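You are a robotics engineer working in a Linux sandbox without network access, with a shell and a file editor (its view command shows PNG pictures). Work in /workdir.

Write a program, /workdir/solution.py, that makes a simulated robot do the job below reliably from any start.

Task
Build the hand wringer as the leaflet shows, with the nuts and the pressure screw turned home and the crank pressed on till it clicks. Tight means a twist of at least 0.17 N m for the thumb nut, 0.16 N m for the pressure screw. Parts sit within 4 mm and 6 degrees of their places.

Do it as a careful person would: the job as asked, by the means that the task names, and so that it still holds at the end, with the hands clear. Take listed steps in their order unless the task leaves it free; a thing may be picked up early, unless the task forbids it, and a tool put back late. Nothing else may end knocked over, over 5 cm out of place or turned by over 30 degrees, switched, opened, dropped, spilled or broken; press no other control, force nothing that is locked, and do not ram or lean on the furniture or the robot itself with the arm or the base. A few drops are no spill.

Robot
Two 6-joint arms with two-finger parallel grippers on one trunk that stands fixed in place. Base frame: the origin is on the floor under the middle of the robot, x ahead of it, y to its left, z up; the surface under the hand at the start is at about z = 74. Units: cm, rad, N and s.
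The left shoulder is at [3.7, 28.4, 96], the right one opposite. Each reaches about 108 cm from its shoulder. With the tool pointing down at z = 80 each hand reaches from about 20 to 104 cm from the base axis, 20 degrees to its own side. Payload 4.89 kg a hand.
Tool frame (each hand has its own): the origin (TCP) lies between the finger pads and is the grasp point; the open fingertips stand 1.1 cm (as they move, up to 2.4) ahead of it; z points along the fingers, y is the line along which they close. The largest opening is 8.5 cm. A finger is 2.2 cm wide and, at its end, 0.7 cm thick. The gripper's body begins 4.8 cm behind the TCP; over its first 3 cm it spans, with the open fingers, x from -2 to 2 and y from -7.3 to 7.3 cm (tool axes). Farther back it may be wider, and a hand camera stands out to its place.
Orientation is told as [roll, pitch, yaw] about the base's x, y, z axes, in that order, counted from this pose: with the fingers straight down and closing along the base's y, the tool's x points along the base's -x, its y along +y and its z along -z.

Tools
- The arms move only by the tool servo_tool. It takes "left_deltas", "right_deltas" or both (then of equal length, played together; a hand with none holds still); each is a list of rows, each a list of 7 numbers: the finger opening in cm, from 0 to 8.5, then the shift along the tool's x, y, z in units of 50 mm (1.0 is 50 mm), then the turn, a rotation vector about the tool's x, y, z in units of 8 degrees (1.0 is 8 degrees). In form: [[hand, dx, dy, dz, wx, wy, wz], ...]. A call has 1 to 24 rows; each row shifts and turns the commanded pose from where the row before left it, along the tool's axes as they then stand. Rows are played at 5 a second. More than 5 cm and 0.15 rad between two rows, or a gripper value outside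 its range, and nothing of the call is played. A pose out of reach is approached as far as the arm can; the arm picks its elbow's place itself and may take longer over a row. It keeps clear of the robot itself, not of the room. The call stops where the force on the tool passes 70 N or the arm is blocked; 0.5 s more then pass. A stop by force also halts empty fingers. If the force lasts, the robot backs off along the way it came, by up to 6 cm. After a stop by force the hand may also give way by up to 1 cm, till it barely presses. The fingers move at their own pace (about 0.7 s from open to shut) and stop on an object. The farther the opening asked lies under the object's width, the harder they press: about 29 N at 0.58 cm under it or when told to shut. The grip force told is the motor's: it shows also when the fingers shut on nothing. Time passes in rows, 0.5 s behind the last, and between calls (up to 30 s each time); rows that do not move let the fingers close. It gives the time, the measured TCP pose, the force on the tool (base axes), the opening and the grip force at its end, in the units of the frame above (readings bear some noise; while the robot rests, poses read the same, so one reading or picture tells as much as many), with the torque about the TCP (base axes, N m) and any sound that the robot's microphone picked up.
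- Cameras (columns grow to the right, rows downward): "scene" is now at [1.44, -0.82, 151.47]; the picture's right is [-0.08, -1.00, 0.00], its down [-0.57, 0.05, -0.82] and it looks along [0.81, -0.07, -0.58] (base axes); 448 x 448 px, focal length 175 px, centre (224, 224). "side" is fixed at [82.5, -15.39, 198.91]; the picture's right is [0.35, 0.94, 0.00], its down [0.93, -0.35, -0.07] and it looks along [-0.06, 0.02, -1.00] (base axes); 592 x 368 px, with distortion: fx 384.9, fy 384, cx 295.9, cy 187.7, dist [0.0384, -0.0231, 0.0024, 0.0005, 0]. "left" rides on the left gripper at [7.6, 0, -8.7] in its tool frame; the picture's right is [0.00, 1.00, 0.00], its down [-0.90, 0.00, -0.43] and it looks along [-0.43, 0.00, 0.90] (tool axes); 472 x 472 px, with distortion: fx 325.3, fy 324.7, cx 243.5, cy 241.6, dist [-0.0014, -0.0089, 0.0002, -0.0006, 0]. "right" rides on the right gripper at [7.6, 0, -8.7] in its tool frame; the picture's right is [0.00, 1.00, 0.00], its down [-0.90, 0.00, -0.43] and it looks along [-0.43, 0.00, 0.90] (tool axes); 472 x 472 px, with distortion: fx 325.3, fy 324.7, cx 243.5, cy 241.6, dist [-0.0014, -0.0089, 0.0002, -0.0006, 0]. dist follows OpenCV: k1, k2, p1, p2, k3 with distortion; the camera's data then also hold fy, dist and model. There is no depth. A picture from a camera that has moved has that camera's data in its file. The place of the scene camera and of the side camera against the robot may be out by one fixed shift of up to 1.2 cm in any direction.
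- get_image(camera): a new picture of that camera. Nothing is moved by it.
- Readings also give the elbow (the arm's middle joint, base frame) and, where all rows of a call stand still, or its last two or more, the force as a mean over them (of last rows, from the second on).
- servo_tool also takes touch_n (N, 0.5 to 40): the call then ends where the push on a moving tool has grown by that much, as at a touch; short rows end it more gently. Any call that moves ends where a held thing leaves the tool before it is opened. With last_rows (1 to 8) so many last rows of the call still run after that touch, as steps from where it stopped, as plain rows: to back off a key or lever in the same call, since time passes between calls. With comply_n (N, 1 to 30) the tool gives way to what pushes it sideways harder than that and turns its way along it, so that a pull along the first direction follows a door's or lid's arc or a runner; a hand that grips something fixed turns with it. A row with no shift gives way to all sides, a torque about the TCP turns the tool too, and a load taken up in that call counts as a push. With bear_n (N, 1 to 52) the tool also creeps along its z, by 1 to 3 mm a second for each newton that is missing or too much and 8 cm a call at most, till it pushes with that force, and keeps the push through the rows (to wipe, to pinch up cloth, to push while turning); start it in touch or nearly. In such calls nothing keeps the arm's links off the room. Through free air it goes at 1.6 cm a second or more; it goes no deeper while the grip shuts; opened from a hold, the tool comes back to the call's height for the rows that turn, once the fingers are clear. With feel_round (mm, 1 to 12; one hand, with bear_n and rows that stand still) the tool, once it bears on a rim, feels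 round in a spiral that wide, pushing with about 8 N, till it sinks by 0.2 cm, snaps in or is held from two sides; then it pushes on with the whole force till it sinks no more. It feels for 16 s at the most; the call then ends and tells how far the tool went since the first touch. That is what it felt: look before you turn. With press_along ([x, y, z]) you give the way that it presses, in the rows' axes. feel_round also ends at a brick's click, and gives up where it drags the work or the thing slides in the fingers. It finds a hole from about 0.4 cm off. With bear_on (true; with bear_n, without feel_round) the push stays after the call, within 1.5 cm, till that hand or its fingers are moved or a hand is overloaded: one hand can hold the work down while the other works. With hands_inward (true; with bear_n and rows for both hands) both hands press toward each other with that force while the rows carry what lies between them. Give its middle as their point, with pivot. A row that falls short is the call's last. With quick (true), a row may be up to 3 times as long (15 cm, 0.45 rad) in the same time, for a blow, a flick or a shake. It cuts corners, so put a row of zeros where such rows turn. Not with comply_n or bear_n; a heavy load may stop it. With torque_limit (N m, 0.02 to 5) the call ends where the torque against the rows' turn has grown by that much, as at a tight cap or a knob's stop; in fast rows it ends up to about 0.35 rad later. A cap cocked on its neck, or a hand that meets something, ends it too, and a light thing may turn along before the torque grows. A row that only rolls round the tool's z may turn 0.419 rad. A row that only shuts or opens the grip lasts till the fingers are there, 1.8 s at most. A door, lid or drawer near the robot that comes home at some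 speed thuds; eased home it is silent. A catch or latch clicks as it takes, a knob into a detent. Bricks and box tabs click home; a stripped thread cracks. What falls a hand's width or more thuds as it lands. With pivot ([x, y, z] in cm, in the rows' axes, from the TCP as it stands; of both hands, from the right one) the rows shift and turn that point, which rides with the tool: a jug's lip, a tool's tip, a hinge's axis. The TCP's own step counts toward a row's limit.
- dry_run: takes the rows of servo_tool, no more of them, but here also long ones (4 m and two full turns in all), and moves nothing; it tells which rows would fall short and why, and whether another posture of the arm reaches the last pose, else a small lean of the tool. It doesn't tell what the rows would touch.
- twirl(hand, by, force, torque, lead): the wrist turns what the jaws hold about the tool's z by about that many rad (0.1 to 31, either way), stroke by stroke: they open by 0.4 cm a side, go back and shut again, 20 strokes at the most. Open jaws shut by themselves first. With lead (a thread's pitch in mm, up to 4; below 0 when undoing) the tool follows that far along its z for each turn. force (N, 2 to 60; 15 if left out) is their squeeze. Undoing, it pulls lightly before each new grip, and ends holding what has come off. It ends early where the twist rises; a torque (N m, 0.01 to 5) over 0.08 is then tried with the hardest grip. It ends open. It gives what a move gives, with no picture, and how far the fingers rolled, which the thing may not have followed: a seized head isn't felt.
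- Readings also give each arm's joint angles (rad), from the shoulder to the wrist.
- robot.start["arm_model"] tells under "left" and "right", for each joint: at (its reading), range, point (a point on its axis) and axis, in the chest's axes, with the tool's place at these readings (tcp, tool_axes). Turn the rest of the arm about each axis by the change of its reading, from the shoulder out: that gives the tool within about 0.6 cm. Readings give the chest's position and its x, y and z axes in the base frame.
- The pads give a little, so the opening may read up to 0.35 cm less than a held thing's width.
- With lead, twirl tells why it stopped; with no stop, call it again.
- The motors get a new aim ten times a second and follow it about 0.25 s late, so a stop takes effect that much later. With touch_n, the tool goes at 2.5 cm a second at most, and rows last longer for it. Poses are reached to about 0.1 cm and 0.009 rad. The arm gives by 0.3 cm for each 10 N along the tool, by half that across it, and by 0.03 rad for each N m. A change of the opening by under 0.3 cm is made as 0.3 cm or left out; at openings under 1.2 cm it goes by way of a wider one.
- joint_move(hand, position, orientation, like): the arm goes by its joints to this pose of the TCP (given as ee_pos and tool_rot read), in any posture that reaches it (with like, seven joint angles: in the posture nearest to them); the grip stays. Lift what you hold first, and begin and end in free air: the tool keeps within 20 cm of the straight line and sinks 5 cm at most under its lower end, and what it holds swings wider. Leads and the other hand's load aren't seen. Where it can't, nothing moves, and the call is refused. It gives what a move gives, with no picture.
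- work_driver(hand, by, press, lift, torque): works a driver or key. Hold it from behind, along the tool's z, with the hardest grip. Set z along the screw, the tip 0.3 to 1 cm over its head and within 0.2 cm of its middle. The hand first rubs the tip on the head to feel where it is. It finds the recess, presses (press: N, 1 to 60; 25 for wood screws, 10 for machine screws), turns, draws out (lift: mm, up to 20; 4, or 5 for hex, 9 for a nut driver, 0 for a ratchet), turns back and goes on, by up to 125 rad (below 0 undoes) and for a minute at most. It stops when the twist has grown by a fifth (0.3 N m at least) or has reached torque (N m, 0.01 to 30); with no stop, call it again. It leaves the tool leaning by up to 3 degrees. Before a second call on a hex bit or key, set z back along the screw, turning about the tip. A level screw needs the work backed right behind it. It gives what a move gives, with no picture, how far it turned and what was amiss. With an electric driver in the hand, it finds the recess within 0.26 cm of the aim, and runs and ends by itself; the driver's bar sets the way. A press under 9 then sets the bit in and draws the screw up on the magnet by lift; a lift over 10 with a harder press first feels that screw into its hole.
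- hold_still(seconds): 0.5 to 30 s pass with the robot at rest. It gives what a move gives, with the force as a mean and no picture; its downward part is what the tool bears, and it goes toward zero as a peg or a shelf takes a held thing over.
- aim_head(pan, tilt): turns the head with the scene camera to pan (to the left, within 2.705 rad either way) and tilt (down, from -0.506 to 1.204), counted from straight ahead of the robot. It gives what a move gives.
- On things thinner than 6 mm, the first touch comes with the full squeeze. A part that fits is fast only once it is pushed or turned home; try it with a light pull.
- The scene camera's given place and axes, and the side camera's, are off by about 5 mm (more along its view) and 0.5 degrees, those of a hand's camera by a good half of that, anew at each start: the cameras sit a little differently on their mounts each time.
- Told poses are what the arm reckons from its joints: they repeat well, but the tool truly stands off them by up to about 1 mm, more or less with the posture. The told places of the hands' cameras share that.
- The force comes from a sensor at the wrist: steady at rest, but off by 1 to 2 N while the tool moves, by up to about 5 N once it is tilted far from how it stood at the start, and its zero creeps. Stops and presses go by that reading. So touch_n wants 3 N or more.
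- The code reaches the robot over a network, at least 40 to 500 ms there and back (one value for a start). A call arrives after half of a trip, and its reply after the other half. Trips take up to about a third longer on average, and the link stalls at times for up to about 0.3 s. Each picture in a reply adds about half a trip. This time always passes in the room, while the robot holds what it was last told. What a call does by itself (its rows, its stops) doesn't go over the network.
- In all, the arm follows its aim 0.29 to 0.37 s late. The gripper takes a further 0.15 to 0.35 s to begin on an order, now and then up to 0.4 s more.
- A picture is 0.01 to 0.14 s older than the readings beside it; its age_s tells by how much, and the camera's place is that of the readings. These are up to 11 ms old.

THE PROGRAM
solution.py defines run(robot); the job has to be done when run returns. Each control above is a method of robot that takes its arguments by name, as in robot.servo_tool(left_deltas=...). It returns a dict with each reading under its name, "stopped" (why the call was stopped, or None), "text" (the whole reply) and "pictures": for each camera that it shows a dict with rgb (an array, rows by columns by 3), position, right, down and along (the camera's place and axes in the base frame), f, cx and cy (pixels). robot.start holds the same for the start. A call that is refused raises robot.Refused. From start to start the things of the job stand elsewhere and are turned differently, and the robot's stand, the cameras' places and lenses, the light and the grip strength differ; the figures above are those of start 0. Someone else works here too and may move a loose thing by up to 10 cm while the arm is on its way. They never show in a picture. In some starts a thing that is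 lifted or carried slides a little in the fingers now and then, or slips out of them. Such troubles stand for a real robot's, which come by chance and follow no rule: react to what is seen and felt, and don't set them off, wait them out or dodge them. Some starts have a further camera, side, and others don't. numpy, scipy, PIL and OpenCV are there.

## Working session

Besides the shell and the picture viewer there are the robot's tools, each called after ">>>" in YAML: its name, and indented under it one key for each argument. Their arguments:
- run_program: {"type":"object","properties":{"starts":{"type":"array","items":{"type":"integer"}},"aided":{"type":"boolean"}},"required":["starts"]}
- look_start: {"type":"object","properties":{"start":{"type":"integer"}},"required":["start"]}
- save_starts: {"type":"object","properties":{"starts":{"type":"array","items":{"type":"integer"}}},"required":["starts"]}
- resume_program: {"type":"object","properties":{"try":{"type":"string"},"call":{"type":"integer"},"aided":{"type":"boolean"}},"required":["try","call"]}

Start 0 reads:
time_s: 0.0
left_ee_pos: [52.07, 20.63, 108.25]
left_tool_rot: [0.0, 0.0, -0.002]
left_wrist_force: [0.0, 0.0, 0.0]
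left_torque: [0.0, 0.0, 0.0]
left_opening: 8.53
left_grasp_force: 0.0
left_joint angles: [0.168, 0.005, 0.0, 1.719, 1.724, 1.571, 0.166]
left_elbow: [6.11, 41.3, 138.48]
right_ee_pos: [68.91, -39.67, 102.07]
right_tool_rot: [0.0, 0.0, 0.0]
right_wrist_force: [0.0, 0.0, 0.0]
right_torque: [0.0, 0.0, 0.0]
right_opening: 8.53
right_grasp_force: 0.0
right_joint angles: [-0.176, 0.325, 0.0, 1.503, 1.829, 1.571, -0.178]
right_elbow: [19.5, -43.69, 136.32]
chest position: [-0.01, -0.0, 96.0]
chest axes: [[1.0, 0.0, 0.0], [0.0, 1.0, 0.0], [0.0, 0.0, 1.0]]
head pan, tilt: [-0.08, 0.614]
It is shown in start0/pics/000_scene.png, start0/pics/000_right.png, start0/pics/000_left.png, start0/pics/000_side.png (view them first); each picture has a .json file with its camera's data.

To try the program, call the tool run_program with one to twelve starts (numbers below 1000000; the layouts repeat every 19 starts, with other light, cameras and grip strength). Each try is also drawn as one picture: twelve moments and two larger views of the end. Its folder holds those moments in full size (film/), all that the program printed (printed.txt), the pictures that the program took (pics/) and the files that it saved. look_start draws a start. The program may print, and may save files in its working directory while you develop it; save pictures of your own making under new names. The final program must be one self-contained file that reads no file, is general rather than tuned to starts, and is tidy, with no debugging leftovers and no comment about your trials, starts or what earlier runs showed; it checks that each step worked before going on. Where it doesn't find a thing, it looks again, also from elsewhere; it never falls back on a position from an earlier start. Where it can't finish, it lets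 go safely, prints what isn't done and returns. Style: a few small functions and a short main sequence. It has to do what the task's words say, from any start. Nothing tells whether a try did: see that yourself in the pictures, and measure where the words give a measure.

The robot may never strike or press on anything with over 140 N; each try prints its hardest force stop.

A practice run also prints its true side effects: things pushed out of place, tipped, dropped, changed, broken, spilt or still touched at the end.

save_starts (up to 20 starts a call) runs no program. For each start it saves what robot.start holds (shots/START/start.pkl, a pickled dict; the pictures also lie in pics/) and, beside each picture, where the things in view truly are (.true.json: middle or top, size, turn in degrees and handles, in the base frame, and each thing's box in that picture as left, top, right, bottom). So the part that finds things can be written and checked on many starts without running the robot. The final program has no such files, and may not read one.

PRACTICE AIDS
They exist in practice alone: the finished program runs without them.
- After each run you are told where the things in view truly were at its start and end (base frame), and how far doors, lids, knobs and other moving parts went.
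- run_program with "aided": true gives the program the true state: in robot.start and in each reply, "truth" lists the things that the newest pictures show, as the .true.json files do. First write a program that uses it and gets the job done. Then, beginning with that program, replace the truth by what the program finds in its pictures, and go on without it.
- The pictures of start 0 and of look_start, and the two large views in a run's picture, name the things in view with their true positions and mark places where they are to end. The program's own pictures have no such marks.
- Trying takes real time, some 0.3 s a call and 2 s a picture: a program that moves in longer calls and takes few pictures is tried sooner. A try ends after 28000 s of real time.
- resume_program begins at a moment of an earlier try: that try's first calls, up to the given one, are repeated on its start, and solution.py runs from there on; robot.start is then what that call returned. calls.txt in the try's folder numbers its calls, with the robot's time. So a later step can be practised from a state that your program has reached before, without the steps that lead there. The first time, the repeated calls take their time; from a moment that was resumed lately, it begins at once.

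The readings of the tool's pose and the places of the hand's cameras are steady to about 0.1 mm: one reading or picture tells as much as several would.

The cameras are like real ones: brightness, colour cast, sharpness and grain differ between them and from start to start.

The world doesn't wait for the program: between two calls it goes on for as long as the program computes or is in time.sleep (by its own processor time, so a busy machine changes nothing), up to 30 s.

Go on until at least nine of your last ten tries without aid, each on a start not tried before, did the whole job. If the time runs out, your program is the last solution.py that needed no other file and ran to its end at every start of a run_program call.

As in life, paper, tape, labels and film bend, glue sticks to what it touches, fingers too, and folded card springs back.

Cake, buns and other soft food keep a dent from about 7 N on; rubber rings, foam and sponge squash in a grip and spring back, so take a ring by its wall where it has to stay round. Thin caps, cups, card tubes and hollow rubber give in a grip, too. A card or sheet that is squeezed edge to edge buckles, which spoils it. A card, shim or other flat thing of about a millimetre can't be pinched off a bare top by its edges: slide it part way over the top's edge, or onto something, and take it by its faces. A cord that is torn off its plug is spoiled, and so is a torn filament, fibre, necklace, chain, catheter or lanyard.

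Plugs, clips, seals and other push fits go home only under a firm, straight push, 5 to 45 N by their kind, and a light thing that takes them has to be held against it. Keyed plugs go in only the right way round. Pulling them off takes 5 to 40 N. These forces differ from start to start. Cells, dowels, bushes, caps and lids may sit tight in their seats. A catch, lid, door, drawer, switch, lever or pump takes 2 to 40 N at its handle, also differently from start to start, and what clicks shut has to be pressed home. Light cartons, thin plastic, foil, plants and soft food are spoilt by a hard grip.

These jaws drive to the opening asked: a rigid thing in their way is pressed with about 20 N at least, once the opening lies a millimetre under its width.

```bash
cd /workdir; ls -laR . | head -50; nproc; free -g; python3 -V; python3 -c "import cv2, scipy, numpy; print(cv2.__version__, scipy.__version__, numpy.__version__)"
```

```text
.:
total 16
drwxr-xr-x  4 agent agent 4096 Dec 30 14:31 .
drwxr-xr-x 22 root  root  4096 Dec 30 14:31 ..
drwxr-xr-x  2 agent agent 4096 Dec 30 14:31 pics
drwxr-xr-x  3 agent agent 4096 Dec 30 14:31 start0

./pics:
total 8
drwxr-xr-x 2 agent agent 4096 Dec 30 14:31 .
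drwxr-xr-x 4 agent agent 4096 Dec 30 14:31 ..

./start0:
total 12
drwxr-xr-x 3 agent agent 4096 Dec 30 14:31 .
drwxr-xr-x 4 agent agent 4096 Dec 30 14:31 ..
drwxr-xr-x 2 agent agent 4096 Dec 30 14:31 pics

./start0/pics:
total 1308
drwxr-xr-x 2 agent agent   4096 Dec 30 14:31 .
drwxr-xr-x 3 agent agent   4096 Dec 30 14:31 ..
-rw-r--r-- 1 agent agent    270 Jan  1  1970 000_left.json
-rw-r--r-- 1 agent agent 349486 Jan  1  1970 000_left.png
-rw-r--r-- 1 agent agent    273 Jan  1  1970 000_right.json
-rw-r--r-- 1 agent agent 297180 Jan  1  1970 000_right.png
-rw-r--r-- 1 agent agent    194 Jan  1  1970 000_scene.json
-rw-r--r-- 1 agent agent 303686 Jan  1  1970 000_scene.png
-rw-r--r-- 1 agent agent    272 Jan  1  1970 000_side.json
-rw-r--r-- 1 agent agent 353495 Jan  1  1970 000_side.png
2
               total        used        free      shared  buff/cache   available
Mem:               3           0           3           0           0           3
Swap:              0           0           0
Python 3.13.15
4.12.0 1.16.1 2.3.5
```

View /workdir/start0/pics/000_scene.png

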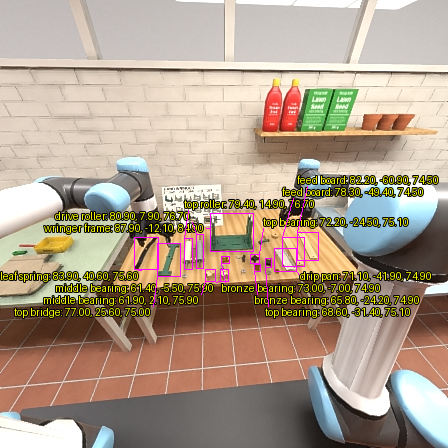

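View /workdir/start0/pics/000_right.png

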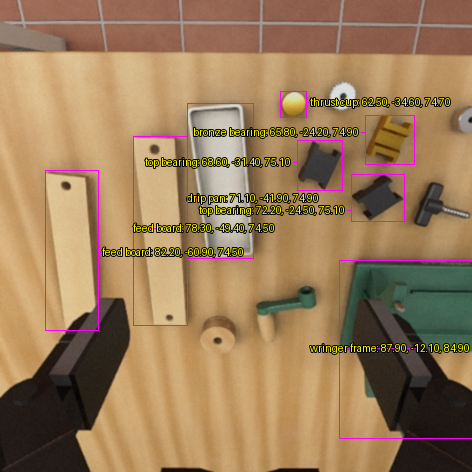

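View /workdir/start0/pics/000_left.png

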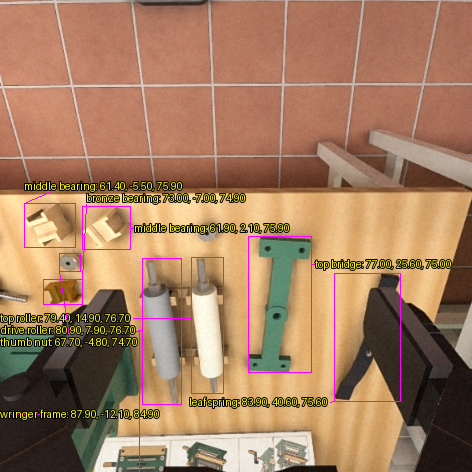

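View /workdir/start0/pics/000_side.png

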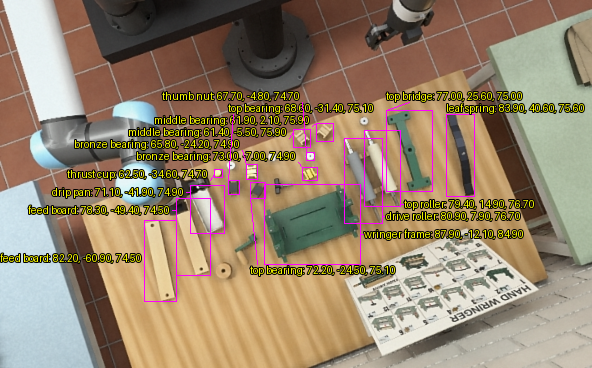

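>>> save_starts:
  starts: [0,1,2,3,4,5,6,7,8,9,10,11,12,13,14,15,16,17,18]

```text
shots/0: start.pkl, pics/000_scene.true.json, pics/000_right.true.json, pics/000_left.true.json, pics/000_side.true.json
shots/1: start.pkl, pics/000_scene.true.json, pics/000_right.true.json, pics/000_left.true.json, pics/000_side.true.json
shots/2: start.pkl, pics/000_scene.true.json, pics/000_right.true.json, pics/000_left.true.json, pics/000_side.true.json
shots/3: start.pkl, pics/000_scene.true.json, pics/000_right.true.json, pics/000_left.true.json, pics/000_side.true.json
shots/4: start.pkl, pics/000_scene.true.json, pics/000_right.true.json, pics/000_left.true.json, pics/000_side.true.json
shots/5: start.pkl, pics/000_scene.true.json, pics/000_right.true.json, pics/000_left.true.json, pics/000_side.true.json
shots/6: start.pkl, pics/000_scene.true.json, pics/000_right.true.json, pics/000_left.true.json, pics/000_side.true.json
shots/7: start.pkl, pics/000_scene.true.json, pics/000_right.true.json, pics/000_left.true.json, pics/000_side.true.json
shots/8: start.pkl, pics/000_scene.true.json, pics/000_right.true.json, pics/000_left.true.json, pics/000_side.true.json
shots/9: start.pkl, pics/000_scene.true.json, pics/000_right.true.json, pics/000_left.true.json, pics/000_side.true.json
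shots/10: start.pkl, pics/000_scene.true.json, pics/000_right.true.json, pics/000_left.true.json, pics/000_side.true.json
shots/11: start.pkl, pics/000_scene.true.json, pics/000_right.true.json, pics/000_left.true.json, pics/000_side.true.json
shots/12: start.pkl, pics/000_scene.true.json, pics/000_right.true.json, pics/000_left.true.json, pics/000_side.true.json
shots/13: start.pkl, pics/000_scene.true.json, pics/000_right.true.json, pics/000_left.true.json, pics/000_side.true.json
shots/14: start.pkl, pics/000_scene.true.json, pics/000_right.true.json, pics/000_left.true.json, pics/000_side.true.json
shots/15: start.pkl, pics/000_scene.true.json, pics/000_right.true.json, pics/000_left.true.json, pics/000_side.true.json
shots/16: start.pkl, pics/000_scene.true.json, pics/000_right.true.json, pics/000_left.true.json, pics/000_side.true.json
shots/17: start.pkl, pics/000_scene.true.json, pics/000_right.true.json, pics/000_left.true.json, pics/000_side.true.json
shots/18: start.pkl, pics/000_scene.true.json, pics/000_right.true.json, pics/000_left.true.json, pics/000_side.true.json
```

```bash
cd /workdir; cat start0/pics/*.json; ls -R shots | head -40
```

```text
{"position": [44.41, 20.66, 116.94], "right": [-0.0003, 1.0, 0.0008], "down": [0.9022, -0.0, 0.4314], "along": [0.4314, 0.0008, -0.9022], "f": 325.3, "cx": 243.5, "cy": 241.6, "fy": 324.7, "dist": [-0.0014, -0.0089, 0.0002, -0.0006, 0], "model": "radial", "age_s": 0.03}{"position": [61.26, -39.65, 110.67], "right": [-0.0016, 1.0, -0.0001], "down": [0.902, 0.0015, 0.4316], "along": [0.4317, 0.0006, -0.902], "f": 325.3, "cx": 243.5, "cy": 241.6, "fy": 324.7, "dist": [-0.0014, -0.0089, 0.0002, -0.0006, 0], "model": "radial", "age_s": 0.029}{"position": [1.44, -0.82, 151.47], "right": [-0.0807, -0.9967, 0.0], "down":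 [-0.574, 0.0465, -0.8176], "along": [0.8149, -0.066, -0.5759], "f": 175.4, "cx": 224.0, "cy": 224.0, "age_s": 0.018}{"position": [82.5, -15.39, 198.91], "right": [0.3503, 0.9366, 0.0], "down": [0.9345, -0.3495, -0.068], "along": [-0.0637, 0.0238, -0.9977], "f": 384.9, "cx": 295.9, "cy": 187.7, "fy": 384.0, "dist": [0.0384, -0.0231, 0.0024, 0.0005, 0], "model": "radial", "age_s": 0.019}shots:
0
1
10
11
12
13
14
15
16
17
18
2
3
4
5
6
7
8
9

shots/0:
pics
start.pkl

shots/0/pics:
000_left.json
000_left.png
000_left.true.json
000_right.json
000_right.png
000_right.true.json
000_scene.json
000_scene.png
000_scene.true.json
000_side.json
000_side.png
000_side.true.json

shots/1:
```

```bash
cd /workdir; for c in scene side left right; do echo $c; cat shots/0/pics/000_$c.true.json; echo; done; python3 -c "
import pickle
d=pickle.load(open('shots/0/start.pkl','rb'))
for k,v in d.items():
    if k=='pictures':
        for c,p in v.items(): print(c,{a:(b if a!='rgb' else b.shape) for a,b in p.items()})
    else: print(k,':',v)
"
```

```text
scene
{"time_s": 0.0, "things": [{"name": "wringer frame", "centre": [87.9, -12.1, 84.9], "size": [27.0, 16.6, 21.8], "yaw": -91.0, "tilt": 0, "foot_top_z": [74.0, 95.8], "box": [210, 213, 253, 251]}, {"name": "drip pan", "centre": [71.1, -41.9, 74.9], "size": [17.0, 5.6, 1.8], "yaw": 5.0, "tilt": 0, "foot_top_z": [74.0, 75.8], "box": [274, 248, 296, 271]}, {"name": "bronze bearing", "centre": [73.0, -7.0, 74.9], "size": [2.9, 4.2, 1.8], "yaw": -173.0, "tilt": 0, "foot_top_z": [74.0, 75.8], "box": [221, 256, 229, 263]}, {"name": "bronze bearing", "centre": [65.8, -24.2, 74.9], "size": [2.9, 4.2, 1.8], "yaw": -106.0, "tilt": 0, "foot_top_z": [74.0, 75.8], "box": [254, 264, 260, 271]}, {"name": "middle bearing", "centre": [61.4, -5.5, 75.9], "size":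 [2.9, 4.2, 3.8], "yaw": -72.0, "tilt": 0, "foot_top_z": [74.0, 77.8], "box": [220, 269, 228, 281]}, {"name": "middle bearing", "centre": [61.9, 2.1, 75.9], "size": [2.9, 4.2, 3.8], "yaw": -150.0, "tilt": 0, "foot_top_z": [74.0, 77.8], "box": [205, 269, 215, 281]}, {"name": "top bearing", "centre": [72.2, -24.5, 75.1], "size": [2.9, 4.2, 2.2], "yaw": -142.0, "tilt": 0, "foot_top_z": [74.0, 76.2], "box": [250, 254, 259, 263]}, {"name": "top bearing", "centre": [68.6, -31.4, 75.1], "size": [2.9, 4.2, 2.2], "yaw": 71.0, "tilt": 0, "foot_top_z": [74.0, 76.2], "box": [265, 258, 271, 267]}, {"name": "drive roller", "centre": [80.9, 7.9, 76.7], "size": [3.8, 3.8, 28.7], "yaw": 92.0, "tilt": 90, "foot_top_z": [74.7, 78.6], "box": [196, 234, 203, 268]}, {"name": "top roller", "centre": [79.4, 14.9, 76.7], "size": [3.8, 3.8, 26.2], "yaw": -88.0, "tilt": 90, "foot_top_z": [74.7, 78.6], "box": [184, 238, 192, 269]}, {"name": "leaf spring", "centre": [83.9, 40.6, 75.6], "size": [26.8, 2.6, 3.2], "yaw": 171.0, "tilt": 0, "foot_top_z": [74.0, 77.2], "box": [134, 237, 158, 269]}, {"name": "thrust cup", "centre": [62.5, -34.6, 74.7], "size": [2.4, 2.4, 1.4], "yaw": -179.0, "tilt": 0, "foot_top_z": [74.0, 75.4]}, {"name": "top bridge", "centre": [77.0, 25.6, 75.0], "size": [25.2, 7.2, 2.0], "yaw": -4.0, "tilt": 0, "foot_top_z": [74.0, 76.0], "box": [157, 243, 180, 276]}, {"name": "feed board", "centre": [78.3, -49.4, 74.5], "size": [24.8, 4.4, 1.1], "yaw": -1.0, "tilt": 0, "foot_top_z": [74.0, 75.1], "box": [282, 237, 304, 266]}, {"name": "feed board", "centre": [82.2, -60.9, 74.5], "size": [24.8, 4.4, 1.1], "yaw": 173.0, "tilt": 0, "foot_top_z": [74.0, 75.1], "box": [297, 232, 318, 260]}, {"name": "thumb nut", "centre": [67.7, -4.8, 74.7], "size": [2.5, 2.5, 1.5], "yaw": -39.0, "tilt": 0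, "foot_top_z": [74.0, 75.5]}]}
side
{"time_s": 0.0, "things": [{"name": "wringer frame", "centre": [87.9, -12.1, 84.9], "size": [27.0, 16.6, 21.8], "yaw": -91.0, "tilt": 0, "foot_top_z": [74.0, 95.8], "box": [264, 184, 360, 264]}, {"name": "drip pan", "centre": [71.1, -41.9, 74.9], "size": [17.0, 5.6, 1.8], "yaw": 5.0, "tilt": 0, "foot_top_z": [74.0, 75.8], "box": [190, 185, 224, 233]}, {"name": "bronze bearing", "centre": [73.0, -7.0, 74.9], "size": [2.9, 4.2, 1.8], "yaw": -173.0, "tilt": 0, "foot_top_z": [74.0, 75.8], "box": [302, 167, 317, 180]}, {"name": "bronze bearing", "centre": [65.8, -24.2, 74.9], "size": [2.9, 4.2, 1.8], "yaw": -106.0, "tilt": 0, "foot_top_z": [74.0, 75.8], "box": [246, 164, 257, 179]}, {"name": "middle bearing", "centre": [61.4, -5.5, 75.9], "size": [2.9, 4.2, 3.8], "yaw": -72.0, "tilt": 0, "foot_top_z": [74.0, 77.8], "box": [293, 129, 310, 147]}, {"name": "middle bearing", "centre": [61.9, 2.1, 75.9], "size": [2.9, 4.2, 3.8], "yaw": -150.0, "tilt": 0, "foot_top_z": [74.0, 77.8], "box": [316, 123, 333, 141]}, {"name": "top bearing", "centre": [72.2, -24.5, 75.1], "size": [2.9, 4.2, 2.2], "yaw": -142.0, "tilt": 0, "foot_top_z": [74.0, 76.2], "box": [250, 182, 265, 198]}, {"name": "top bearing", "centre": [68.6, -31.4, 75.1], "size": [2.9, 4.2, 2.2], "yaw": 71.0, "tilt": 0, "foot_top_z": [74.0, 76.2], "box": [228, 180, 239, 194]}, {"name": "drive roller", "centre": [80.9, 7.9, 76.7], "size": [3.8, 3.8, 28.7], "yaw": 92.0, "tilt": 90, "foot_top_z": [74.7, 78.6], "box": [344, 138, 382, 223]}, {"name": "top roller", "centre": [79.4, 14.9, 76.7], "size": [3.8, 3.8, 26.2], "yaw": -88.0, "tilt": 90, "foot_top_z": [74.7, 78.6], "box": [364, 130, 400, 206]}, {"name": "leaf spring", "centre": [83.9, 40.6, 75.6], "size": [26.8, 2.6, 3.2], "yaw": 171.0, "tilt":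 0, "foot_top_z": [74.0, 77.2], "box": [446, 114, 474, 196]}, {"name": "thrust cup", "centre": [62.5, -34.6, 74.7], "size": [2.4, 2.4, 1.4], "yaw": -179.0, "tilt": 0, "foot_top_z": [74.0, 75.4], "box": [214, 169, 222, 177]}, {"name": "top bridge", "centre": [77.0, 25.6, 75.0], "size": [25.2, 7.2, 2.0], "yaw": -4.0, "tilt": 0, "foot_top_z": [74.0, 76.0], "box": [386, 110, 432, 191]}, {"name": "feed board", "centre": [78.3, -49.4, 74.5], "size": [24.8, 4.4, 1.1], "yaw": -1.0, "tilt": 0, "foot_top_z": [74.0, 75.1], "box": [176, 198, 210, 275]}, {"name": "feed board", "centre": [82.2, -60.9, 74.5], "size": [24.8, 4.4, 1.1], "yaw": 173.0, "tilt": 0, "foot_top_z": [74.0, 75.1], "box": [144, 220, 176, 301]}, {"name": "thumb nut", "centre": [67.7, -4.8, 74.7], "size": [2.5, 2.5, 1.5], "yaw": -39.0, "tilt": 0, "foot_top_z": [74.0, 75.5], "box": [306, 152, 314, 160]}]}
left
{"time_s": 0.0, "things": [{"name": "wringer frame", "centre": [87.9, -12.1, 84.9], "size": [27.0, 16.6, 21.8], "yaw": -91.0, "tilt": 0, "foot_top_z": [74.0, 95.8], "box": [-4, 331, 139, 479]}, {"name": "drip pan", "centre": [71.1, -41.9, 74.9], "size": [17.0, 5.6, 1.8], "yaw": 5.0, "tilt": 0, "foot_top_z": [74.0, 75.8]}, {"name": "bronze bearing", "centre": [73.0, -7.0, 74.9], "size": [2.9, 4.2, 1.8], "yaw": -173.0, "tilt": 0, "foot_top_z": [74.0, 75.8], "box": [43, 279, 82, 304]}, {"name": "bronze bearing", "centre": [65.8, -24.2, 74.9], "size": [2.9, 4.2, 1.8], "yaw": -106.0, "tilt": 0, "foot_top_z": [74.0, 75.8]}, {"name": "middle bearing", "centre": [61.4, -5.5, 75.9], "size": [2.9, 4.2, 3.8], "yaw": -72.0, "tilt": 0, "foot_top_z": [74.0, 77.8], "box": [24, 203, 75, 247]}, {"name": "middle bearing", "centre": [61.9, 2.1, 75.9], "size": [2.9, 4.2, 3.8], "yaw": -150.0, "tilt": 0, "foot_top_z": [74.0, 77.8],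 "box": [82, 206, 130, 249]}, {"name": "top bearing", "centre": [72.2, -24.5, 75.1], "size": [2.9, 4.2, 2.2], "yaw": -142.0, "tilt": 0, "foot_top_z": [74.0, 76.2]}, {"name": "top bearing", "centre": [68.6, -31.4, 75.1], "size": [2.9, 4.2, 2.2], "yaw": 71.0, "tilt": 0, "foot_top_z": [74.0, 76.2]}, {"name": "drive roller", "centre": [80.9, 7.9, 76.7], "size": [3.8, 3.8, 28.7], "yaw": 92.0, "tilt": 90, "foot_top_z": [74.7, 78.6], "box": [142, 258, 181, 404]}, {"name": "top roller", "centre": [79.4, 14.9, 76.7], "size": [3.8, 3.8, 26.2], "yaw": -88.0, "tilt": 90, "foot_top_z": [74.7, 78.6], "box": [191, 257, 223, 393]}, {"name": "leaf spring", "centre": [83.9, 40.6, 75.6], "size": [26.8, 2.6, 3.2], "yaw": 171.0, "tilt": 0, "foot_top_z": [74.0, 77.2], "box": [334, 273, 400, 401]}, {"name": "thrust cup", "centre": [62.5, -34.6, 74.7], "size": [2.4, 2.4, 1.4], "yaw": -179.0, "tilt": 0, "foot_top_z": [74.0, 75.4]}, {"name": "top bridge", "centre": [77.0, 25.6, 75.0], "size": [25.2, 7.2, 2.0], "yaw": -4.0, "tilt": 0, "foot_top_z": [74.0, 76.0], "box": [248, 236, 311, 372]}, {"name": "feed board", "centre": [78.3, -49.4, 74.5], "size": [24.8, 4.4, 1.1], "yaw": -1.0, "tilt": 0, "foot_top_z": [74.0, 75.1]}, {"name": "feed board", "centre": [82.2, -60.9, 74.5], "size": [24.8, 4.4, 1.1], "yaw": 173.0, "tilt": 0, "foot_top_z": [74.0, 75.1]}, {"name": "thumb nut", "centre": [67.7, -4.8, 74.7], "size": [2.5, 2.5, 1.5], "yaw": -39.0, "tilt": 0, "foot_top_z": [74.0, 75.5], "box": [59, 253, 80, 271]}]}
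right
{"time_s": 0.0, "things": [{"name": "wringer frame", "centre": [87.9, -12.1, 84.9], "size": [27.0, 16.6, 21.8], "yaw": -91.0, "tilt": 0, "foot_top_z": [74.0, 95.8], "box": [339, 260, 491, 438]}, {"name": "drip pan", "centre": [71.1, -41.9, 74.9], "size": [17.0, 5.6, 1.8], "yaw": 5.0, "tilt": 0, "foot_top_z": [74.0, 75.8], "box": [187, 103, 253, 258]}, {"name": "bronze bearing", "centre": [73.0, -7.0, 74.9], "size": [2.9, 4.2, 1.8], "yaw": -173.0, "tilt": 0, "foot_top_z": [74.0, 75.8]}, {"name": "bronze bearing", "centre": [65.8, -24.2, 74.9], "size": [2.9, 4.2, 1.8], "yaw": -106.0, "tilt": 0, "foot_top_z": [74.0, 75.8], "box": [365, 115, 414, 164]}, {"name": "middle bearing", "centre": [61.4, -5.5, 75.9], "size": [2.9, 4.2, 3.8], "yaw": -72.0, "tilt": 0, "foot_top_z": [74.0, 77.8]}, {"name": "middle bearing", "centre": [61.9, 2.1, 75.9], "size": [2.9, 4.2, 3.8], "yaw": -150.0, "tilt": 0, "foot_top_z": [74.0, 77.8]}, {"name": "top bearing", "centre": [72.2, -24.5, 75.1], "size": [2.9, 4.2, 2.2], "yaw": -142.0, "tilt": 0, "foot_top_z": [74.0, 76.2], "box": [351, 174, 404, 221]}, {"name": "top bearing", "centre": [68.6, -31.4, 75.1], "size": [2.9, 4.2, 2.2], "yaw": 71.0, "tilt": 0, "foot_top_z": [74.0, 76.2], "box": [297, 140, 342, 190]}, {"name": "drive roller", "centre": [80.9, 7.9, 76.7], "size": [3.8, 3.8, 28.7], "yaw": 92.0, "tilt": 90, "foot_top_z": [74.7, 78.6]}, {"name": "top roller", "centre": [79.4, 14.9, 76.7], "size": [3.8, 3.8, 26.2], "yaw": -88.0, "tilt": 90, "foot_top_z": [74.7, 78.6]}, {"name": "leaf spring", "centre": [83.9, 40.6, 75.6], "size": [26.8, 2.6, 3.2], "yaw": 171.0, "tilt": 0, "foot_top_z": [74.0, 77.2]}, {"name": "thrust cup", "centre": [62.5, -34.6, 74.7], "size": [2.4, 2.4, 1.4], "yaw": -179.0, "tilt": 0, "foot_top_z": [74.0, 75.4], "box":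 [280, 91, 306, 117]}, {"name": "top bridge", "centre": [77.0, 25.6, 75.0], "size": [25.2, 7.2, 2.0], "yaw": -4.0, "tilt": 0, "foot_top_z": [74.0, 76.0]}, {"name": "feed board", "centre": [78.3, -49.4, 74.5], "size": [24.8, 4.4, 1.1], "yaw": -1.0, "tilt": 0, "foot_top_z": [74.0, 75.1], "box": [133, 136, 187, 325]}, {"name": "feed board", "centre": [82.2, -60.9, 74.5], "size": [24.8, 4.4, 1.1], "yaw": 173.0, "tilt": 0, "foot_top_z": [74.0, 75.1], "box": [45, 170, 98, 330]}, {"name": "thumb nut", "centre": [67.7, -4.8, 74.7], "size": [2.5, 2.5, 1.5], "yaw": -39.0, "tilt": 0, "foot_top_z": [74.0, 75.5]}]}
stopped : None
text : time_s: 0.0
left_ee_pos: [52.07, 20.63, 108.25]
left_tool_rot: [0.0, 0.0, -0.002]
left_wrist_force: [0.0, 0.0, 0.0]
left_torque: [0.0, 0.0, 0.0]
left_opening: 8.53
left_grasp_force: 0.0
left_joint angles: [0.168, 0.005, 0.0, 1.719, 1.724, 1.571, 0.166]
left_elbow: [6.11, 41.3, 138.48]
right_ee_pos: [68.91, -39.67, 102.07]
right_tool_rot: [0.0, 0.0, 0.0]
right_wrist_force: [0.0, 0.0, 0.0]
right_torque: [0.0, 0.0, 0.0]
right_opening: 8.53
right_grasp_force: 0.0
right_joint angles: [-0.176, 0.325, 0.0, 1.503, 1.829, 1.571, -0.178]
right_elbow: [19.5, -43.69, 136.32]
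chest position: [-0.01, -0.0, 96.0]
chest axes: [[1.0, 0.0, 0.0], [0.0, 1.0, 0.0], [0.0, 0.0, 1.0]]
head pan, tilt: [-0.08, 0.614]
time_s : 0.0
left_ee_pos : [52.07, 20.63, 108.25]
left_tool_rot : [0.0, 0.0, -0.002]
left_wrist_force : [0.0, 0.0, 0.0]
left_torque : [0.0, 0.0, 0.0]
left_opening : 8.53
left_grasp_force : 0.0
left_joint angles : [0.168, 0.005, 0.0, 1.719, 1.724, 1.571, 0.166]
left_elbow : [6.11, 41.3, 138.48]
right_ee_pos : [68.91, -39.67, 102.07]
right_tool_rot : [0.0, 0.0, 0.0]
right_wrist_force : [0.0, 0.0, 0.0]
right_torque : [0.0, 0.0, 0.0]
right_opening : 8.53
right_grasp_force : 0.0
right_joint angles : [-0.176, 0.325, 0.0, 1.503, 1.829, 1.571, -0.178]
right_elbow : [19.5, -43.69, 136.32]
chest position : [-0.01, -0.0, 96.0]
chest axes : [[1.0, 0.0, 0.0], [0.0, 1.0, 0.0], [0.0, 0.0, 1.0]]
head pan, tilt : [-0.08, 0.614]
scene {'position': array([  1.44,  -0.82, 151.47]), 'right': array([-0.0807, -0.9967,  0.    ]), 'down': array([-0.574 ,  0.0465, -0.8176]), 'along': array([ 0.8149, -0.066 , -0.5759]), 'f': 175.4, 'cx': 224.0, 'cy': 224.0, 'age_s': 0.018, 'rgb': (448, 448, 3)}
right {'position': array([ 61.26, -39.65, 110.67]), 'right': array([-1.6e-03,  1.0e+00, -1.0e-04]), 'down': array([0.902 , 0.0015, 0.4316]), 'along': array([ 4.317e-01,  6.000e-04, -9.020e-01]), 'f': 325.3, 'cx': 243.5, 'cy': 241.6, 'fy': 324.7, 'dist': array([-0.0014, -0.0089,  0.0002, -0.0006,  0.    ]), 'model': 'radial', 'age_s': 0.029, 'rgb': (472, 472, 3)}
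left {'position': array([ 44.41,  20.66, 116.94]), 'right': array([-3.e-04,  1.e+00,  8.e-04]), 'down': array([ 0.9022, -0.    ,  0.4314]), 'along': array([ 4.314e-01,  8.000e-04, -9.022e-01]), 'f': 325.3, 'cx': 243.5, 'cy': 241.6, 'fy': 324.7, 'dist': array([-0.0014, -0.0089,  0.0002, -0.0006,  0.    ]), 'model': 'radial', 'age_s': 0.03, 'rgb': (472, 472, 3)}
side {'position': array([ 82.5 , -15.39, 198.91]), 'right': array([0.3503, 0.9366, 0.    ]), 'down': array([ 0.9345, -0.3495, -0.068 ]), 'along': array([-0.0637,  0.0238, -0.9977]), 'f': 384.9, 'cx': 295.9, 'cy': 187.7, 'fy': 384.0, 'dist': array([ 0.0384, -0.0231,  0.0024,  0.0005,  0.    ]), 'model': 'radial', 'age_s': 0.019, 'rgb': (368, 592, 3)}
arm_model : {'left': {'at': [0.16738, 0.00611, 0.0, 1.71932, 1.72508, 1.57115, 0.16633], 'range': [[-2.96706, 2.96706], [-1.65806, 1.95477], [0.0, 0.0], [0.03491, 2.86234], [-1.15192, 4.76475], [-2.96706, 2.96706], [-3.05433, 3.05433]], 'point': [[6.0, 42.0, 0.0], [3.7, 28.39, 0.0], [3.7, 28.39, 0.0], [6.14, 41.27, 42.5], [44.33, 34.81, 36.46], [42.21, 22.29, 36.46], [52.07, 20.63, 26.46]], 'axis': [[0.0, 0.0, -1.0], [0.1666, 0.986, 0.0], [0.0, 0.0, 0.0], [0.1666, 0.986, 0.0], [-0.1666, -0.986, 0.0], [0.986, -0.1666, -0.0003], [0.0003, -0.0004, 1.0]], 'slides': [False, False, False, False, False, False, False], 'tcp': [52.07, 20.63, 12.26], 'tool_axes': [[-1.0, 0.0011, 0.0003], [0.0011, 1.0, 0.0004], [-0.0003, 0.0004, -1.0]]}, 'right': {'at': [-0.17698, 0.3255, 0.0, 1.50325, 1.82911, 1.57167, -0.1775], 'range': [[-2.96706, 2.96706], [-1.65806, 1.95477], [0.0, 0.0], [0.03491, 2.86234], [-1.15192, 4.76475], [-2.96706, 2.96706], [-3.05433, 3.05433]], 'point': [[6.0, -42.0, 0.0], [8.43, -28.42, 0.0], [8.43, -28.42, 0.0], [19.5, -43.7, 40.27], [56.81, -50.38, 30.27], [59.05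, -37.88, 30.27], [68.89, -39.65, 20.27]], 'axis': [[0.0, 0.0, 1.0], [0.1761, 0.9844, 0.0], [0.0, 0.0, 0.0], [0.1761, 0.9844, 0.0], [-0.1761, -0.9844, 0.0], [-0.9844, 0.1761, -0.0003], [0.0002, -0.0008, -1.0]], 'slides': [False, False, False, False, False, False, False], 'tcp': [68.9, -39.66, 6.07], 'tool_axes': [[-1.0, -0.0005, -0.0002], [-0.0005, 1.0, -0.0008], [0.0002, -0.0008, -1.0]]}}
```

```bash
cd /workdir; mkdir -p dev/tmp; cat > dev/mont.py <<'E'
import sys, cv2, numpy as np
def mont(files, out, cols=3, scale=1.0, labels=None):
    ims=[cv2.imread(f) if isinstance(f,str) else f for f in files]
    ims=[cv2.resize(i,None,fx=scale,fy=scale,interpolation=cv2.INTER_CUBIC if scale>1 else cv2.INTER_AREA) for i in ims]
    h=max(i.shape[0] for i in ims); w=max(i.shape[1] for i in ims)
    rows=(len(ims)+cols-1)//cols
    M=np.zeros((rows*h,cols*w,3),np.uint8)
    for k,i in enumerate(ims):
        r,c=divmod(k,cols); M[r*h:r*h+i.shape[0],c*w:c*w+i.shape[1]]=i
        lab=labels[k] if labels else (files[k][-28:] if isinstance(files[k],str) else str(k))
        cv2.putText(M,lab,(c*w+3,r*h+14),0,0.45,(0,0,0),3);cv2.putText(M,lab,(c*w+3,r*h+14),0,0.45,(0,255,255),1)
    cv2.imwrite(out,M)
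if __name__=='__main__':
    mont(sys.argv[4:],sys.argv[1],int(sys.argv[2]),float(sys.argv[3]))
E
ls shots/*/pics/000_side.png | wc -l
python3 dev/mont.py dev/tmp/a.png 3 1 $(for i in 0 1 2 3 4 5 6 7 8 9 10 11; do echo shots/$i/pics/000_side.png; done)
python3 - <<'E'
import json,pickle
for s in range(19):
    d=pickle.load(open(f'/workdir/shots/{s}/start.pkl','rb'))
    print(s,d['left_ee_pos'],d['right_ee_pos'],d['chest position'],list(d['pictures']),[p['rgb'].shape[:2]+(p['f'],) for p in d['pictures'].values()])
    T={}
    for c in d['pictures']:
        t=json.load(open(f'/workdir/shots/{s}/pics/000_{c}.true.json'))
        for th in t['things']: T[(th['name'],tuple(th['centre']))]=th
    print('   ', '; '.join(f"{th['name']} {th['centre'][:2]} {th['yaw']:.0f}" for th in T.values()))
E
```

```text
19
0 [52.07, 20.63, 108.25] [68.91, -39.67, 102.07] [-0.01, -0.0, 96.0] ['scene', 'right', 'left', 'side'] [(448, 448, 175.4), (472, 472, 325.3), (472, 472, 325.3), (368, 592, 384.9)]
    wringer frame [87.9, -12.1] -91; drip pan [71.1, -41.9] 5; bronze bearing [73.0, -7.0] -173; bronze bearing [65.8, -24.2] -106; middle bearing [61.4, -5.5] -72; middle bearing [61.9, 2.1] -150; top bearing [72.2, -24.5] -142; top bearing [68.6, -31.4] 71; drive roller [80.9, 7.9] 92; top roller [79.4, 14.9] -88; leaf spring [83.9, 40.6] 171; thrust cup [62.5, -34.6] -179; top bridge [77.0, 25.6] -4; feed board [78.3, -49.4] -1; feed board [82.2, -60.9] 173; thumb nut [67.7, -4.8] -39
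1 [64.56, 34.43, 110.75] [54.67, -12.06, 104.4] [0.01, 0.01, 95.99] ['scene', 'right', 'left', 'side'] [(448, 448, 210.7), (472, 472, 325.3), (472, 472, 325.3), (368, 592, 437.6)]
    wringer frame [68.6, 2.4] -88; drip pan [48.8, -28.8] 6; bronze bearing [46.5, 15.3] -83; bronze bearing [43.5, -18.8] -106; middle bearing [50.5, -10.5] -165; middle bearing [49.5, 9.3] -81; top bearing [42.2, 4.1] -89; top bearing [43.4, -11.9] -109; drive roller [59.1, 22.0] 90; top roller [57.8, 29.0] -90; leaf spring [59.7, 54.5] 139; thrust cup [83.4, -35.8] 169; top bridge [57.2, 38.8] 1; feed board [56.9, -36.7] -1; feed board [64.4, -49.0] 4; thumb nut [39.7, 14.5] -106
2 [55.37, 8.86, 111.98] [52.54, -52.48, 104.21] [0.01, -0.01, 96.0] ['scene', 'right', 'left', 'side'] [(448, 448, 194.5), (472, 472, 325.3), (472, 472, 325.3), (368, 592, 498.7)]
    wringer frame [70.7, -18.7] -88; drip pan [94.8, -47.3] 95; bronze bearing [52.3, -17.7] -20; bronze bearing [45.8, -17.3] -159; middle bearing [59.3, -46.8] -13; middle bearing [46.5, 0.1] 85; top bearing [48.2, -9.0] -83; top bearing [50.0, -46.8] -108; drive roller [65.8, 1.2] 97; top roller [63.7, 8.1] -83; leaf spring [62.7, 29.7] 10; thrust cup [82.0, -41.5] -130; top bridge [61.8, 17.9] -2; feed board [64.8, -55.1] -179; feed board [68.7, -66.7] -23; thumb nut [53.8, -10.1] 64
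3 [53.53, 16.58, 110.05] [57.97, -38.61, 109.48] [-0.01, 0.02, 96.0] ['scene', 'right', 'left', 'side'] [(448, 448, 169.4), (472, 472, 325.3), (472, 472, 325.3), (368, 592, 466.4)]
    wringer frame [83.1, -18.2] -84; drip pan [66.4, -46.5] -10; bronze bearing [57.2, 1.8] -3; bronze bearing [56.1, 9.4] -139; middle bearing [59.6, -17.3] -20; middle bearing [67.0, -13.1] 79; top bearing [68.5, -29.4] 96; top bearing [57.1, -37.5] -159; drive roller [74.6, 2.5] 90; top roller [73.4, 9.6] -90; leaf spring [72.3, 35.7] 13; thrust cup [91.3, -40.4] 72; top bridge [74.5, 19.0] -1; feed board [72.8, -55.5] 0; feed board [84.0, -68.1] -158; thumb nut [59.9, -9.7] -97
4 [55.09, 10.38, 103.9] [56.02, -45.53, 109.94] [-0.0, -0.01, 96.0] ['scene', 'right', 'left', 'side'] [(448, 448, 228.7), (472, 472, 325.3), (472, 472, 325.3), (368, 592, 498.7)]
    wringer frame [82.7, -18.1] -98; drip pan [61.6, -46.4] -177; bronze bearing [56.8, -4.9] -109; bronze bearing [60.3, -17.5] -74; middle bearing [58.2, -25.4] -91; middle bearing [65.3, -6.8] 167; top bearing [67.1, -22.7] -11; top bearing [56.3, -33.3] -105; drive roller [70.4, 1.6] 91; top roller [69.1, 8.7] -89; leaf spring [76.7, 35.6] 165; thrust cup [66.2, -30.9] 15; top bridge [76.9, 17.8] 2; feed board [70.7, -54.1] 2; feed board [73.8, -71.5] 48; thumb nut [76.8, 25.0] -87
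5 [54.91, 11.47, 106.03] [60.86, -34.76, 112.17] [-0.0, -0.01, 95.99] ['scene', 'right', 'left', 'side'] [(448, 448, 168.3), (472, 472, 325.3), (472, 472, 325.3), (368, 592, 400.5)]
    wringer frame [67.4, -8.6] -91; drip pan [49.2, -38.4] 2; bronze bearing [47.7, 4.0] -87; bronze bearing [51.1, -13.2] 99; middle bearing [49.7, -25.8] -104; middle bearing [56.4, -28.8] -140; top bearing [48.4, -3.4] 49; top bearing [48.3, -31.9] 82; drive roller [59.1, 11.2] 90; top roller [57.9, 18.3] -90; leaf spring [52.9, 42.4] -169; thrust cup [39.4, -25.8] 14; top bridge [57.4, 27.8] 2; feed board [57.8, -45.5] 0; feed board [55.2, -56.5] 175; thumb nut [42.1, 3.0] 34
6 [55.3, 9.22, 109.31] [50.63, -32.03, 102.99] [0.02, -0.01, 96.0] ['scene', 'right', 'left', 'side'] [(448, 448, 217.3), (472, 472, 325.3), (472, 472, 325.3), (368, 592, 498.7)]
    wringer frame [77.9, -23.9] 178; drip pan [52.1, -47.4] 3; bronze bearing [41.6, 3.1] -172; bronze bearing [52.1, -28.9] 69; middle bearing [56.5, -9.3] -147; middle bearing [42.8, -12.2] 173; top bearing [58.7, -21.2] -106; top bearing [52.8, -35.0] -101; drive roller [60.8, 1.5] 90; top roller [59.5, 8.6] -90; leaf spring [64.2, 30.0] 7; thrust cup [50.3, -17.1] -155; top bridge [57.8, 18.2] 0; feed board [55.2, -55.3] 1; feed board [56.1, -70.3] -44; thumb nut [42.2, -30.5] 90
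7 [56.39, 26.81, 101.68] [57.92, -16.65, 111.52] [-0.01, 0.0, 96.01] ['scene', 'right', 'left', 'side'] [(448, 448, 208.7), (472, 472, 325.3), (472, 472, 325.3), (368, 592, 449.2)]
    wringer frame [74.3, 2.2] -88; drip pan [56.0, -27.0] 2; bronze bearing [60.3, -7.5] -86; bronze bearing [54.9, -18.3] 138; middle bearing [47.1, -8.4] -88; middle bearing [49.2, 8.5] -98; top bearing [53.8, 2.9] -80; top bearing [48.3, -13.6] 113; drive roller [66.6, 22.2] 88; top roller [65.7, 29.3] -92; leaf spring [67.2, 53.1] 146; thrust cup [49.0, -3.3] -119; top bridge [69.7, 37.6] -1; feed board [61.2, -37.4] 3; feed board [59.2, -50.8] 174; thumb nut [46.2, 20.2] -100
8 [62.75, 14.2, 102.65] [47.08, -39.39, 102.43] [-0.01, 0.0, 95.99] ['scene', 'right', 'left', 'side'] [(448, 448, 182.2), (472, 472, 325.3), (472, 472, 325.3), (368, 592, 431.1)]
    wringer frame [71.6, -22.2] -177; drip pan [46.1, -38.8] 115; bronze bearing [49.9, -4.1] 94; bronze bearing [66.5, -4.3] -119; middle bearing [46.3, -24.6] -127; middle bearing [40.4, -10.1] -163; top bearing [52.6, -12.6] 7; top bearing [56.5, -35.6] 10; drive roller [58.9, 2.4] 91; top roller [57.6, 9.5] -89; leaf spring [59.9, 32.6] -7; thrust cup [81.4, -57.4] 139; top bridge [56.9, 18.7] 6; feed board [58.4, -56.3] 180; feed board [69.8, -68.1] -159; thumb nut [47.6, -10.7] -12
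9 [66.55, 25.73, 102.13] [53.79, -15.91, 103.07] [0.01, 0.0, 96.0] ['scene', 'right', 'left', 'side'] [(448, 448, 206.5), (472, 472, 325.3), (472, 472, 325.3), (368, 592, 452.1)]
    wringer frame [68.9, 1.5] -88; drip pan [53.3, -24.6] -170; bronze bearing [45.4, 30.1] 82; bronze bearing [50.2, -2.9] -101; middle bearing [54.3, -16.2] 14; middle bearing [56.1, 12.0] 167; top bearing [47.2, 4.6] -51; top bearing [78.2, -19.1] 21; drive roller [64.2, 22.9] 94; top roller [62.6, 29.9] -86; leaf spring [56.7, 55.4] -146; thrust cup [57.2, 4.8] -15; top bridge [63.8, 38.6] 0; feed board [62.8, -35.5] 0; feed board [74.9, -46.2] -19; thumb nut [52.4, -8.6] 0
10 [61.94, 25.81, 103.91] [69.53, -28.34, 103.82] [0.01, 0.0, 95.99] ['scene', 'right', 'left', 'side'] [(448, 448, 217.0), (472, 472, 325.3), (472, 472, 325.3), (368, 592, 479.9)]
    wringer frame [88.6, -5.7] -90; drip pan [69.7, -37.5] -4; bronze bearing [75.1, 1.5] -50; bronze bearing [77.0, -27.2] -114; middle bearing [69.6, -30.0] 43; middle bearing [63.1, 6.0] -106; top bearing [65.8, -9.9] -77; top bearing [62.7, -26.7] 66; drive roller [81.0, 12.8] 90; top roller [79.8, 19.9] -90; leaf spring [82.5, 41.4] -2; thrust cup [69.1, -5.2] -82; top bridge [72.1, 31.6] 1; feed board [77.8, -45.5] 0; feed board [81.2, -56.3] -1; thumb nut [76.2, -6.9] 164
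11 [65.76, 22.9, 104.2] [50.97, -23.33, 102.98] [-0.0, -0.0, 95.99] ['scene', 'right', 'left', 'side'] [(448, 448, 189.8), (472, 472, 325.3), (472, 472, 325.3), (368, 592, 327.0)]
    wringer frame [71.2, -12.6] -89; drip pan [57.7, -47.3] -170; bronze bearing [56.5, -16.7] -177; bronze bearing [57.5, -8.1] 90; middle bearing [58.6, -24.5] -123; middle bearing [51.7, -15.1] -5; top bearing [45.6, -12.5] -68; top bearing [48.2, -25.0] -170; drive roller [64.3, 6.3] 88; top roller [63.3, 13.4] -92; leaf spring [63.9, 41.4] 25; thrust cup [56.7, -35.9] -141; top bridge [64.3, 21.8] 1; feed board [69.5, -68.7] 16; feed board [59.8, -56.5] 180; thumb nut [46.2, -3.1] -159
12 [55.11, 10.16, 106.04] [67.58, -38.34, 103.74] [-0.01, 0.01, 96.0] ['scene', 'right', 'left', 'side'] [(448, 448, 182.5), (472, 472, 325.3), (472, 472, 325.3), (368, 592, 480.5)]
    wringer frame [83.4, -17.9] -93; drip pan [64.6, -48.0] -1; bronze bearing [67.9, -14.6] 52; bronze bearing [66.9, -32.5] -79; middle bearing [67.8, -38.8] 137; middle bearing [60.1, -4.6] -101; top bearing [60.8, -18.5] -126; top bearing [59.5, -34.2] 29; drive roller [73.2, 2.4] 96; top roller [71.2, 9.3] -84; leaf spring [80.3, 32.3] -167; thrust cup [78.8, -49.1] 24; top bridge [70.5, 21.4] 5; feed board [75.6, -55.3] 0; feed board [80.6, -67.2] -18; thumb nut [54.6, -14.3] 104
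13 [55.73, 6.09, 103.03] [59.64, -43.06, 106.95] [-0.0, -0.0, 95.99] ['scene', 'right', 'left', 'side'] [(448, 448, 189.4), (472, 472, 325.3), (472, 472, 325.3), (368, 592, 485.2)]
    wringer frame [77.9, -17.5] -89; drip pan [59.1, -48.8] -3; bronze bearing [56.5, -11.4] 165; bronze bearing [54.5, -19.9] -118; middle bearing [50.2, -28.3] -17; middle bearing [65.1, -23.5] 140; top bearing [65.1, -16.5] 93; top bearing [56.0, -28.2] -170; drive roller [72.0, 2.4] 88; top roller [71.1, 9.6] -92; leaf spring [72.8, 35.9] 146; thrust cup [72.6, -46.3] 60; top bridge [70.6, 18.9] -180; feed board [86.5, -54.9] 1; feed board [60.5, -66.9] 109; thumb nut [62.4, -11.0] -30
14 [61.51, 25.59, 102.26] [64.13, -28.57, 107.5] [-0.01, 0.01, 96.01] ['scene', 'right', 'left', 'side'] [(448, 448, 186.8), (472, 472, 325.3), (472, 472, 325.3), (368, 592, 422.0)]
    wringer frame [86.8, -6.8] -85; drip pan [70.5, -38.9] 7; bronze bearing [73.7, 5.6] -88; bronze bearing [69.7, -29.2] -135; middle bearing [62.8, -31.1] 116; middle bearing [64.8, -3.4] -75; top bearing [73.5, -1.9] -67; top bearing [68.6, -14.4] -154; drive roller [80.1, 12.0] 90; top roller [78.8, 19.1] -90; leaf spring [76.3, 38.3] -13; thrust cup [70.5, -8.3] 164; top bridge [76.2, 27.9] 0; feed board [76.6, -47.0] 3; feed board [92.6, -62.8] 139; thumb nut [62.6, -10.6] 168
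15 [65.17, 24.74, 108.01] [53.99, -24.6, 104.86] [-0.0, -0.0, 96.01] ['scene', 'right', 'left', 'side'] [(448, 448, 230.1), (472, 472, 325.3), (472, 472, 325.3), (368, 592, 370.0)]
    wringer frame [84.4, -14.7] -93; drip pan [64.1, -44.2] 162; bronze bearing [57.7, 2.5] -86; bronze bearing [58.0, -25.7] 30; middle bearing [68.9, -10.2] -116; middle bearing [60.5, -33.0] -15; top bearing [56.4, 10.8] 72; top bearing [70.2, -35.0] 96; drive roller [78.3, 6.4] 93; top roller [76.7, 13.4] -87; leaf spring [74.6, 34.6] 167; thrust cup [57.9, -10.8] 121; top bridge [73.7, 22.7] -4; feed board [105.4, -41.3] 110; feed board [69.8, -54.7] 3; thumb nut [67.4, -2.7] 72
16 [57.31, 17.52, 107.13] [64.77, -33.53, 107.24] [-0.0, -0.0, 95.99] ['scene', 'right', 'left', 'side'] [(448, 448, 194.8), (472, 472, 325.3), (472, 472, 325.3), (368, 592, 498.7)]
    wringer frame [80.0, -13.7] -90; drip pan [60.2, -40.2] 6; bronze bearing [61.6, -0.9] 171; bronze bearing [61.7, -30.7] -18; middle bearing [56.3, -8.9] 87; middle bearing [54.7, -0.2] 174; top bearing [66.0, -11.4] 79; top bearing [56.8, -57.9] 155; drive roller [72.0, 7.1] 94; top roller [70.3, 14.1] -86; leaf spring [74.6, 34.3] -12; thrust cup [75.5, -43.1] -92; top bridge [67.8, 23.2] 0; feed board [66.3, -50.1] 1; feed board [71.8, -70.0] 154; thumb nut [59.5, -16.6] 36
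17 [58.04, 28.51, 102.0] [67.42, -29.44, 103.63] [0.01, 0.01, 95.99] ['scene', 'right', 'left', 'side'] [(448, 448, 198.4), (472, 472, 325.3), (472, 472, 325.3), (368, 592, 439.2)]
    wringer frame [81.3, -4.0] -90; drip pan [67.3, -32.0] -3; bronze bearing [70.7, 40.8] -71; bronze bearing [68.0, -8.7] 21; middle bearing [57.4, -11.1] 112; middle bearing [67.3, -1.2] 63; top bearing [59.6, -3.7] -125; top bearing [66.6, -18.6] 101; drive roller [74.1, 17.0] 90; top roller [72.8, 24.0] -90; leaf spring [72.8, 50.3] 165; thrust cup [67.0, -25.9] -9; top bridge [72.8, 33.1] -1; feed board [69.8, -39.7] 3; feed board [75.8, -49.7] 173; thumb nut [62.4, 11.0] -70
18 [57.36, 40.82, 101.96] [57.15, -16.26, 104.7] [0.01, 0.0, 96.0] ['scene', 'right', 'left', 'side'] [(448, 448, 186.7), (472, 472, 325.3), (472, 472, 325.3), (368, 592, 498.7)]
    wringer frame [68.4, 1.5] -96; drip pan [50.1, -27.7] -1; bronze bearing [46.6, 16.0] 62; bronze bearing [41.8, 2.2] -18; middle bearing [44.9, -5.0] -172; middle bearing [41.0, 8.8] 2; top bearing [52.4, 5.5] 119; top bearing [47.6, -17.0] -35; drive roller [60.2, 22.3] 89; top roller [59.1, 29.4] -91; leaf spring [61.6, 56.6] 2; thrust cup [55.7, -2.5] 80; top bridge [54.4, 41.7] -13; feed board [57.8, -35.5] 0; feed board [61.6, -52.4] 90; thumb nut [41.4, 21.4] 103
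```

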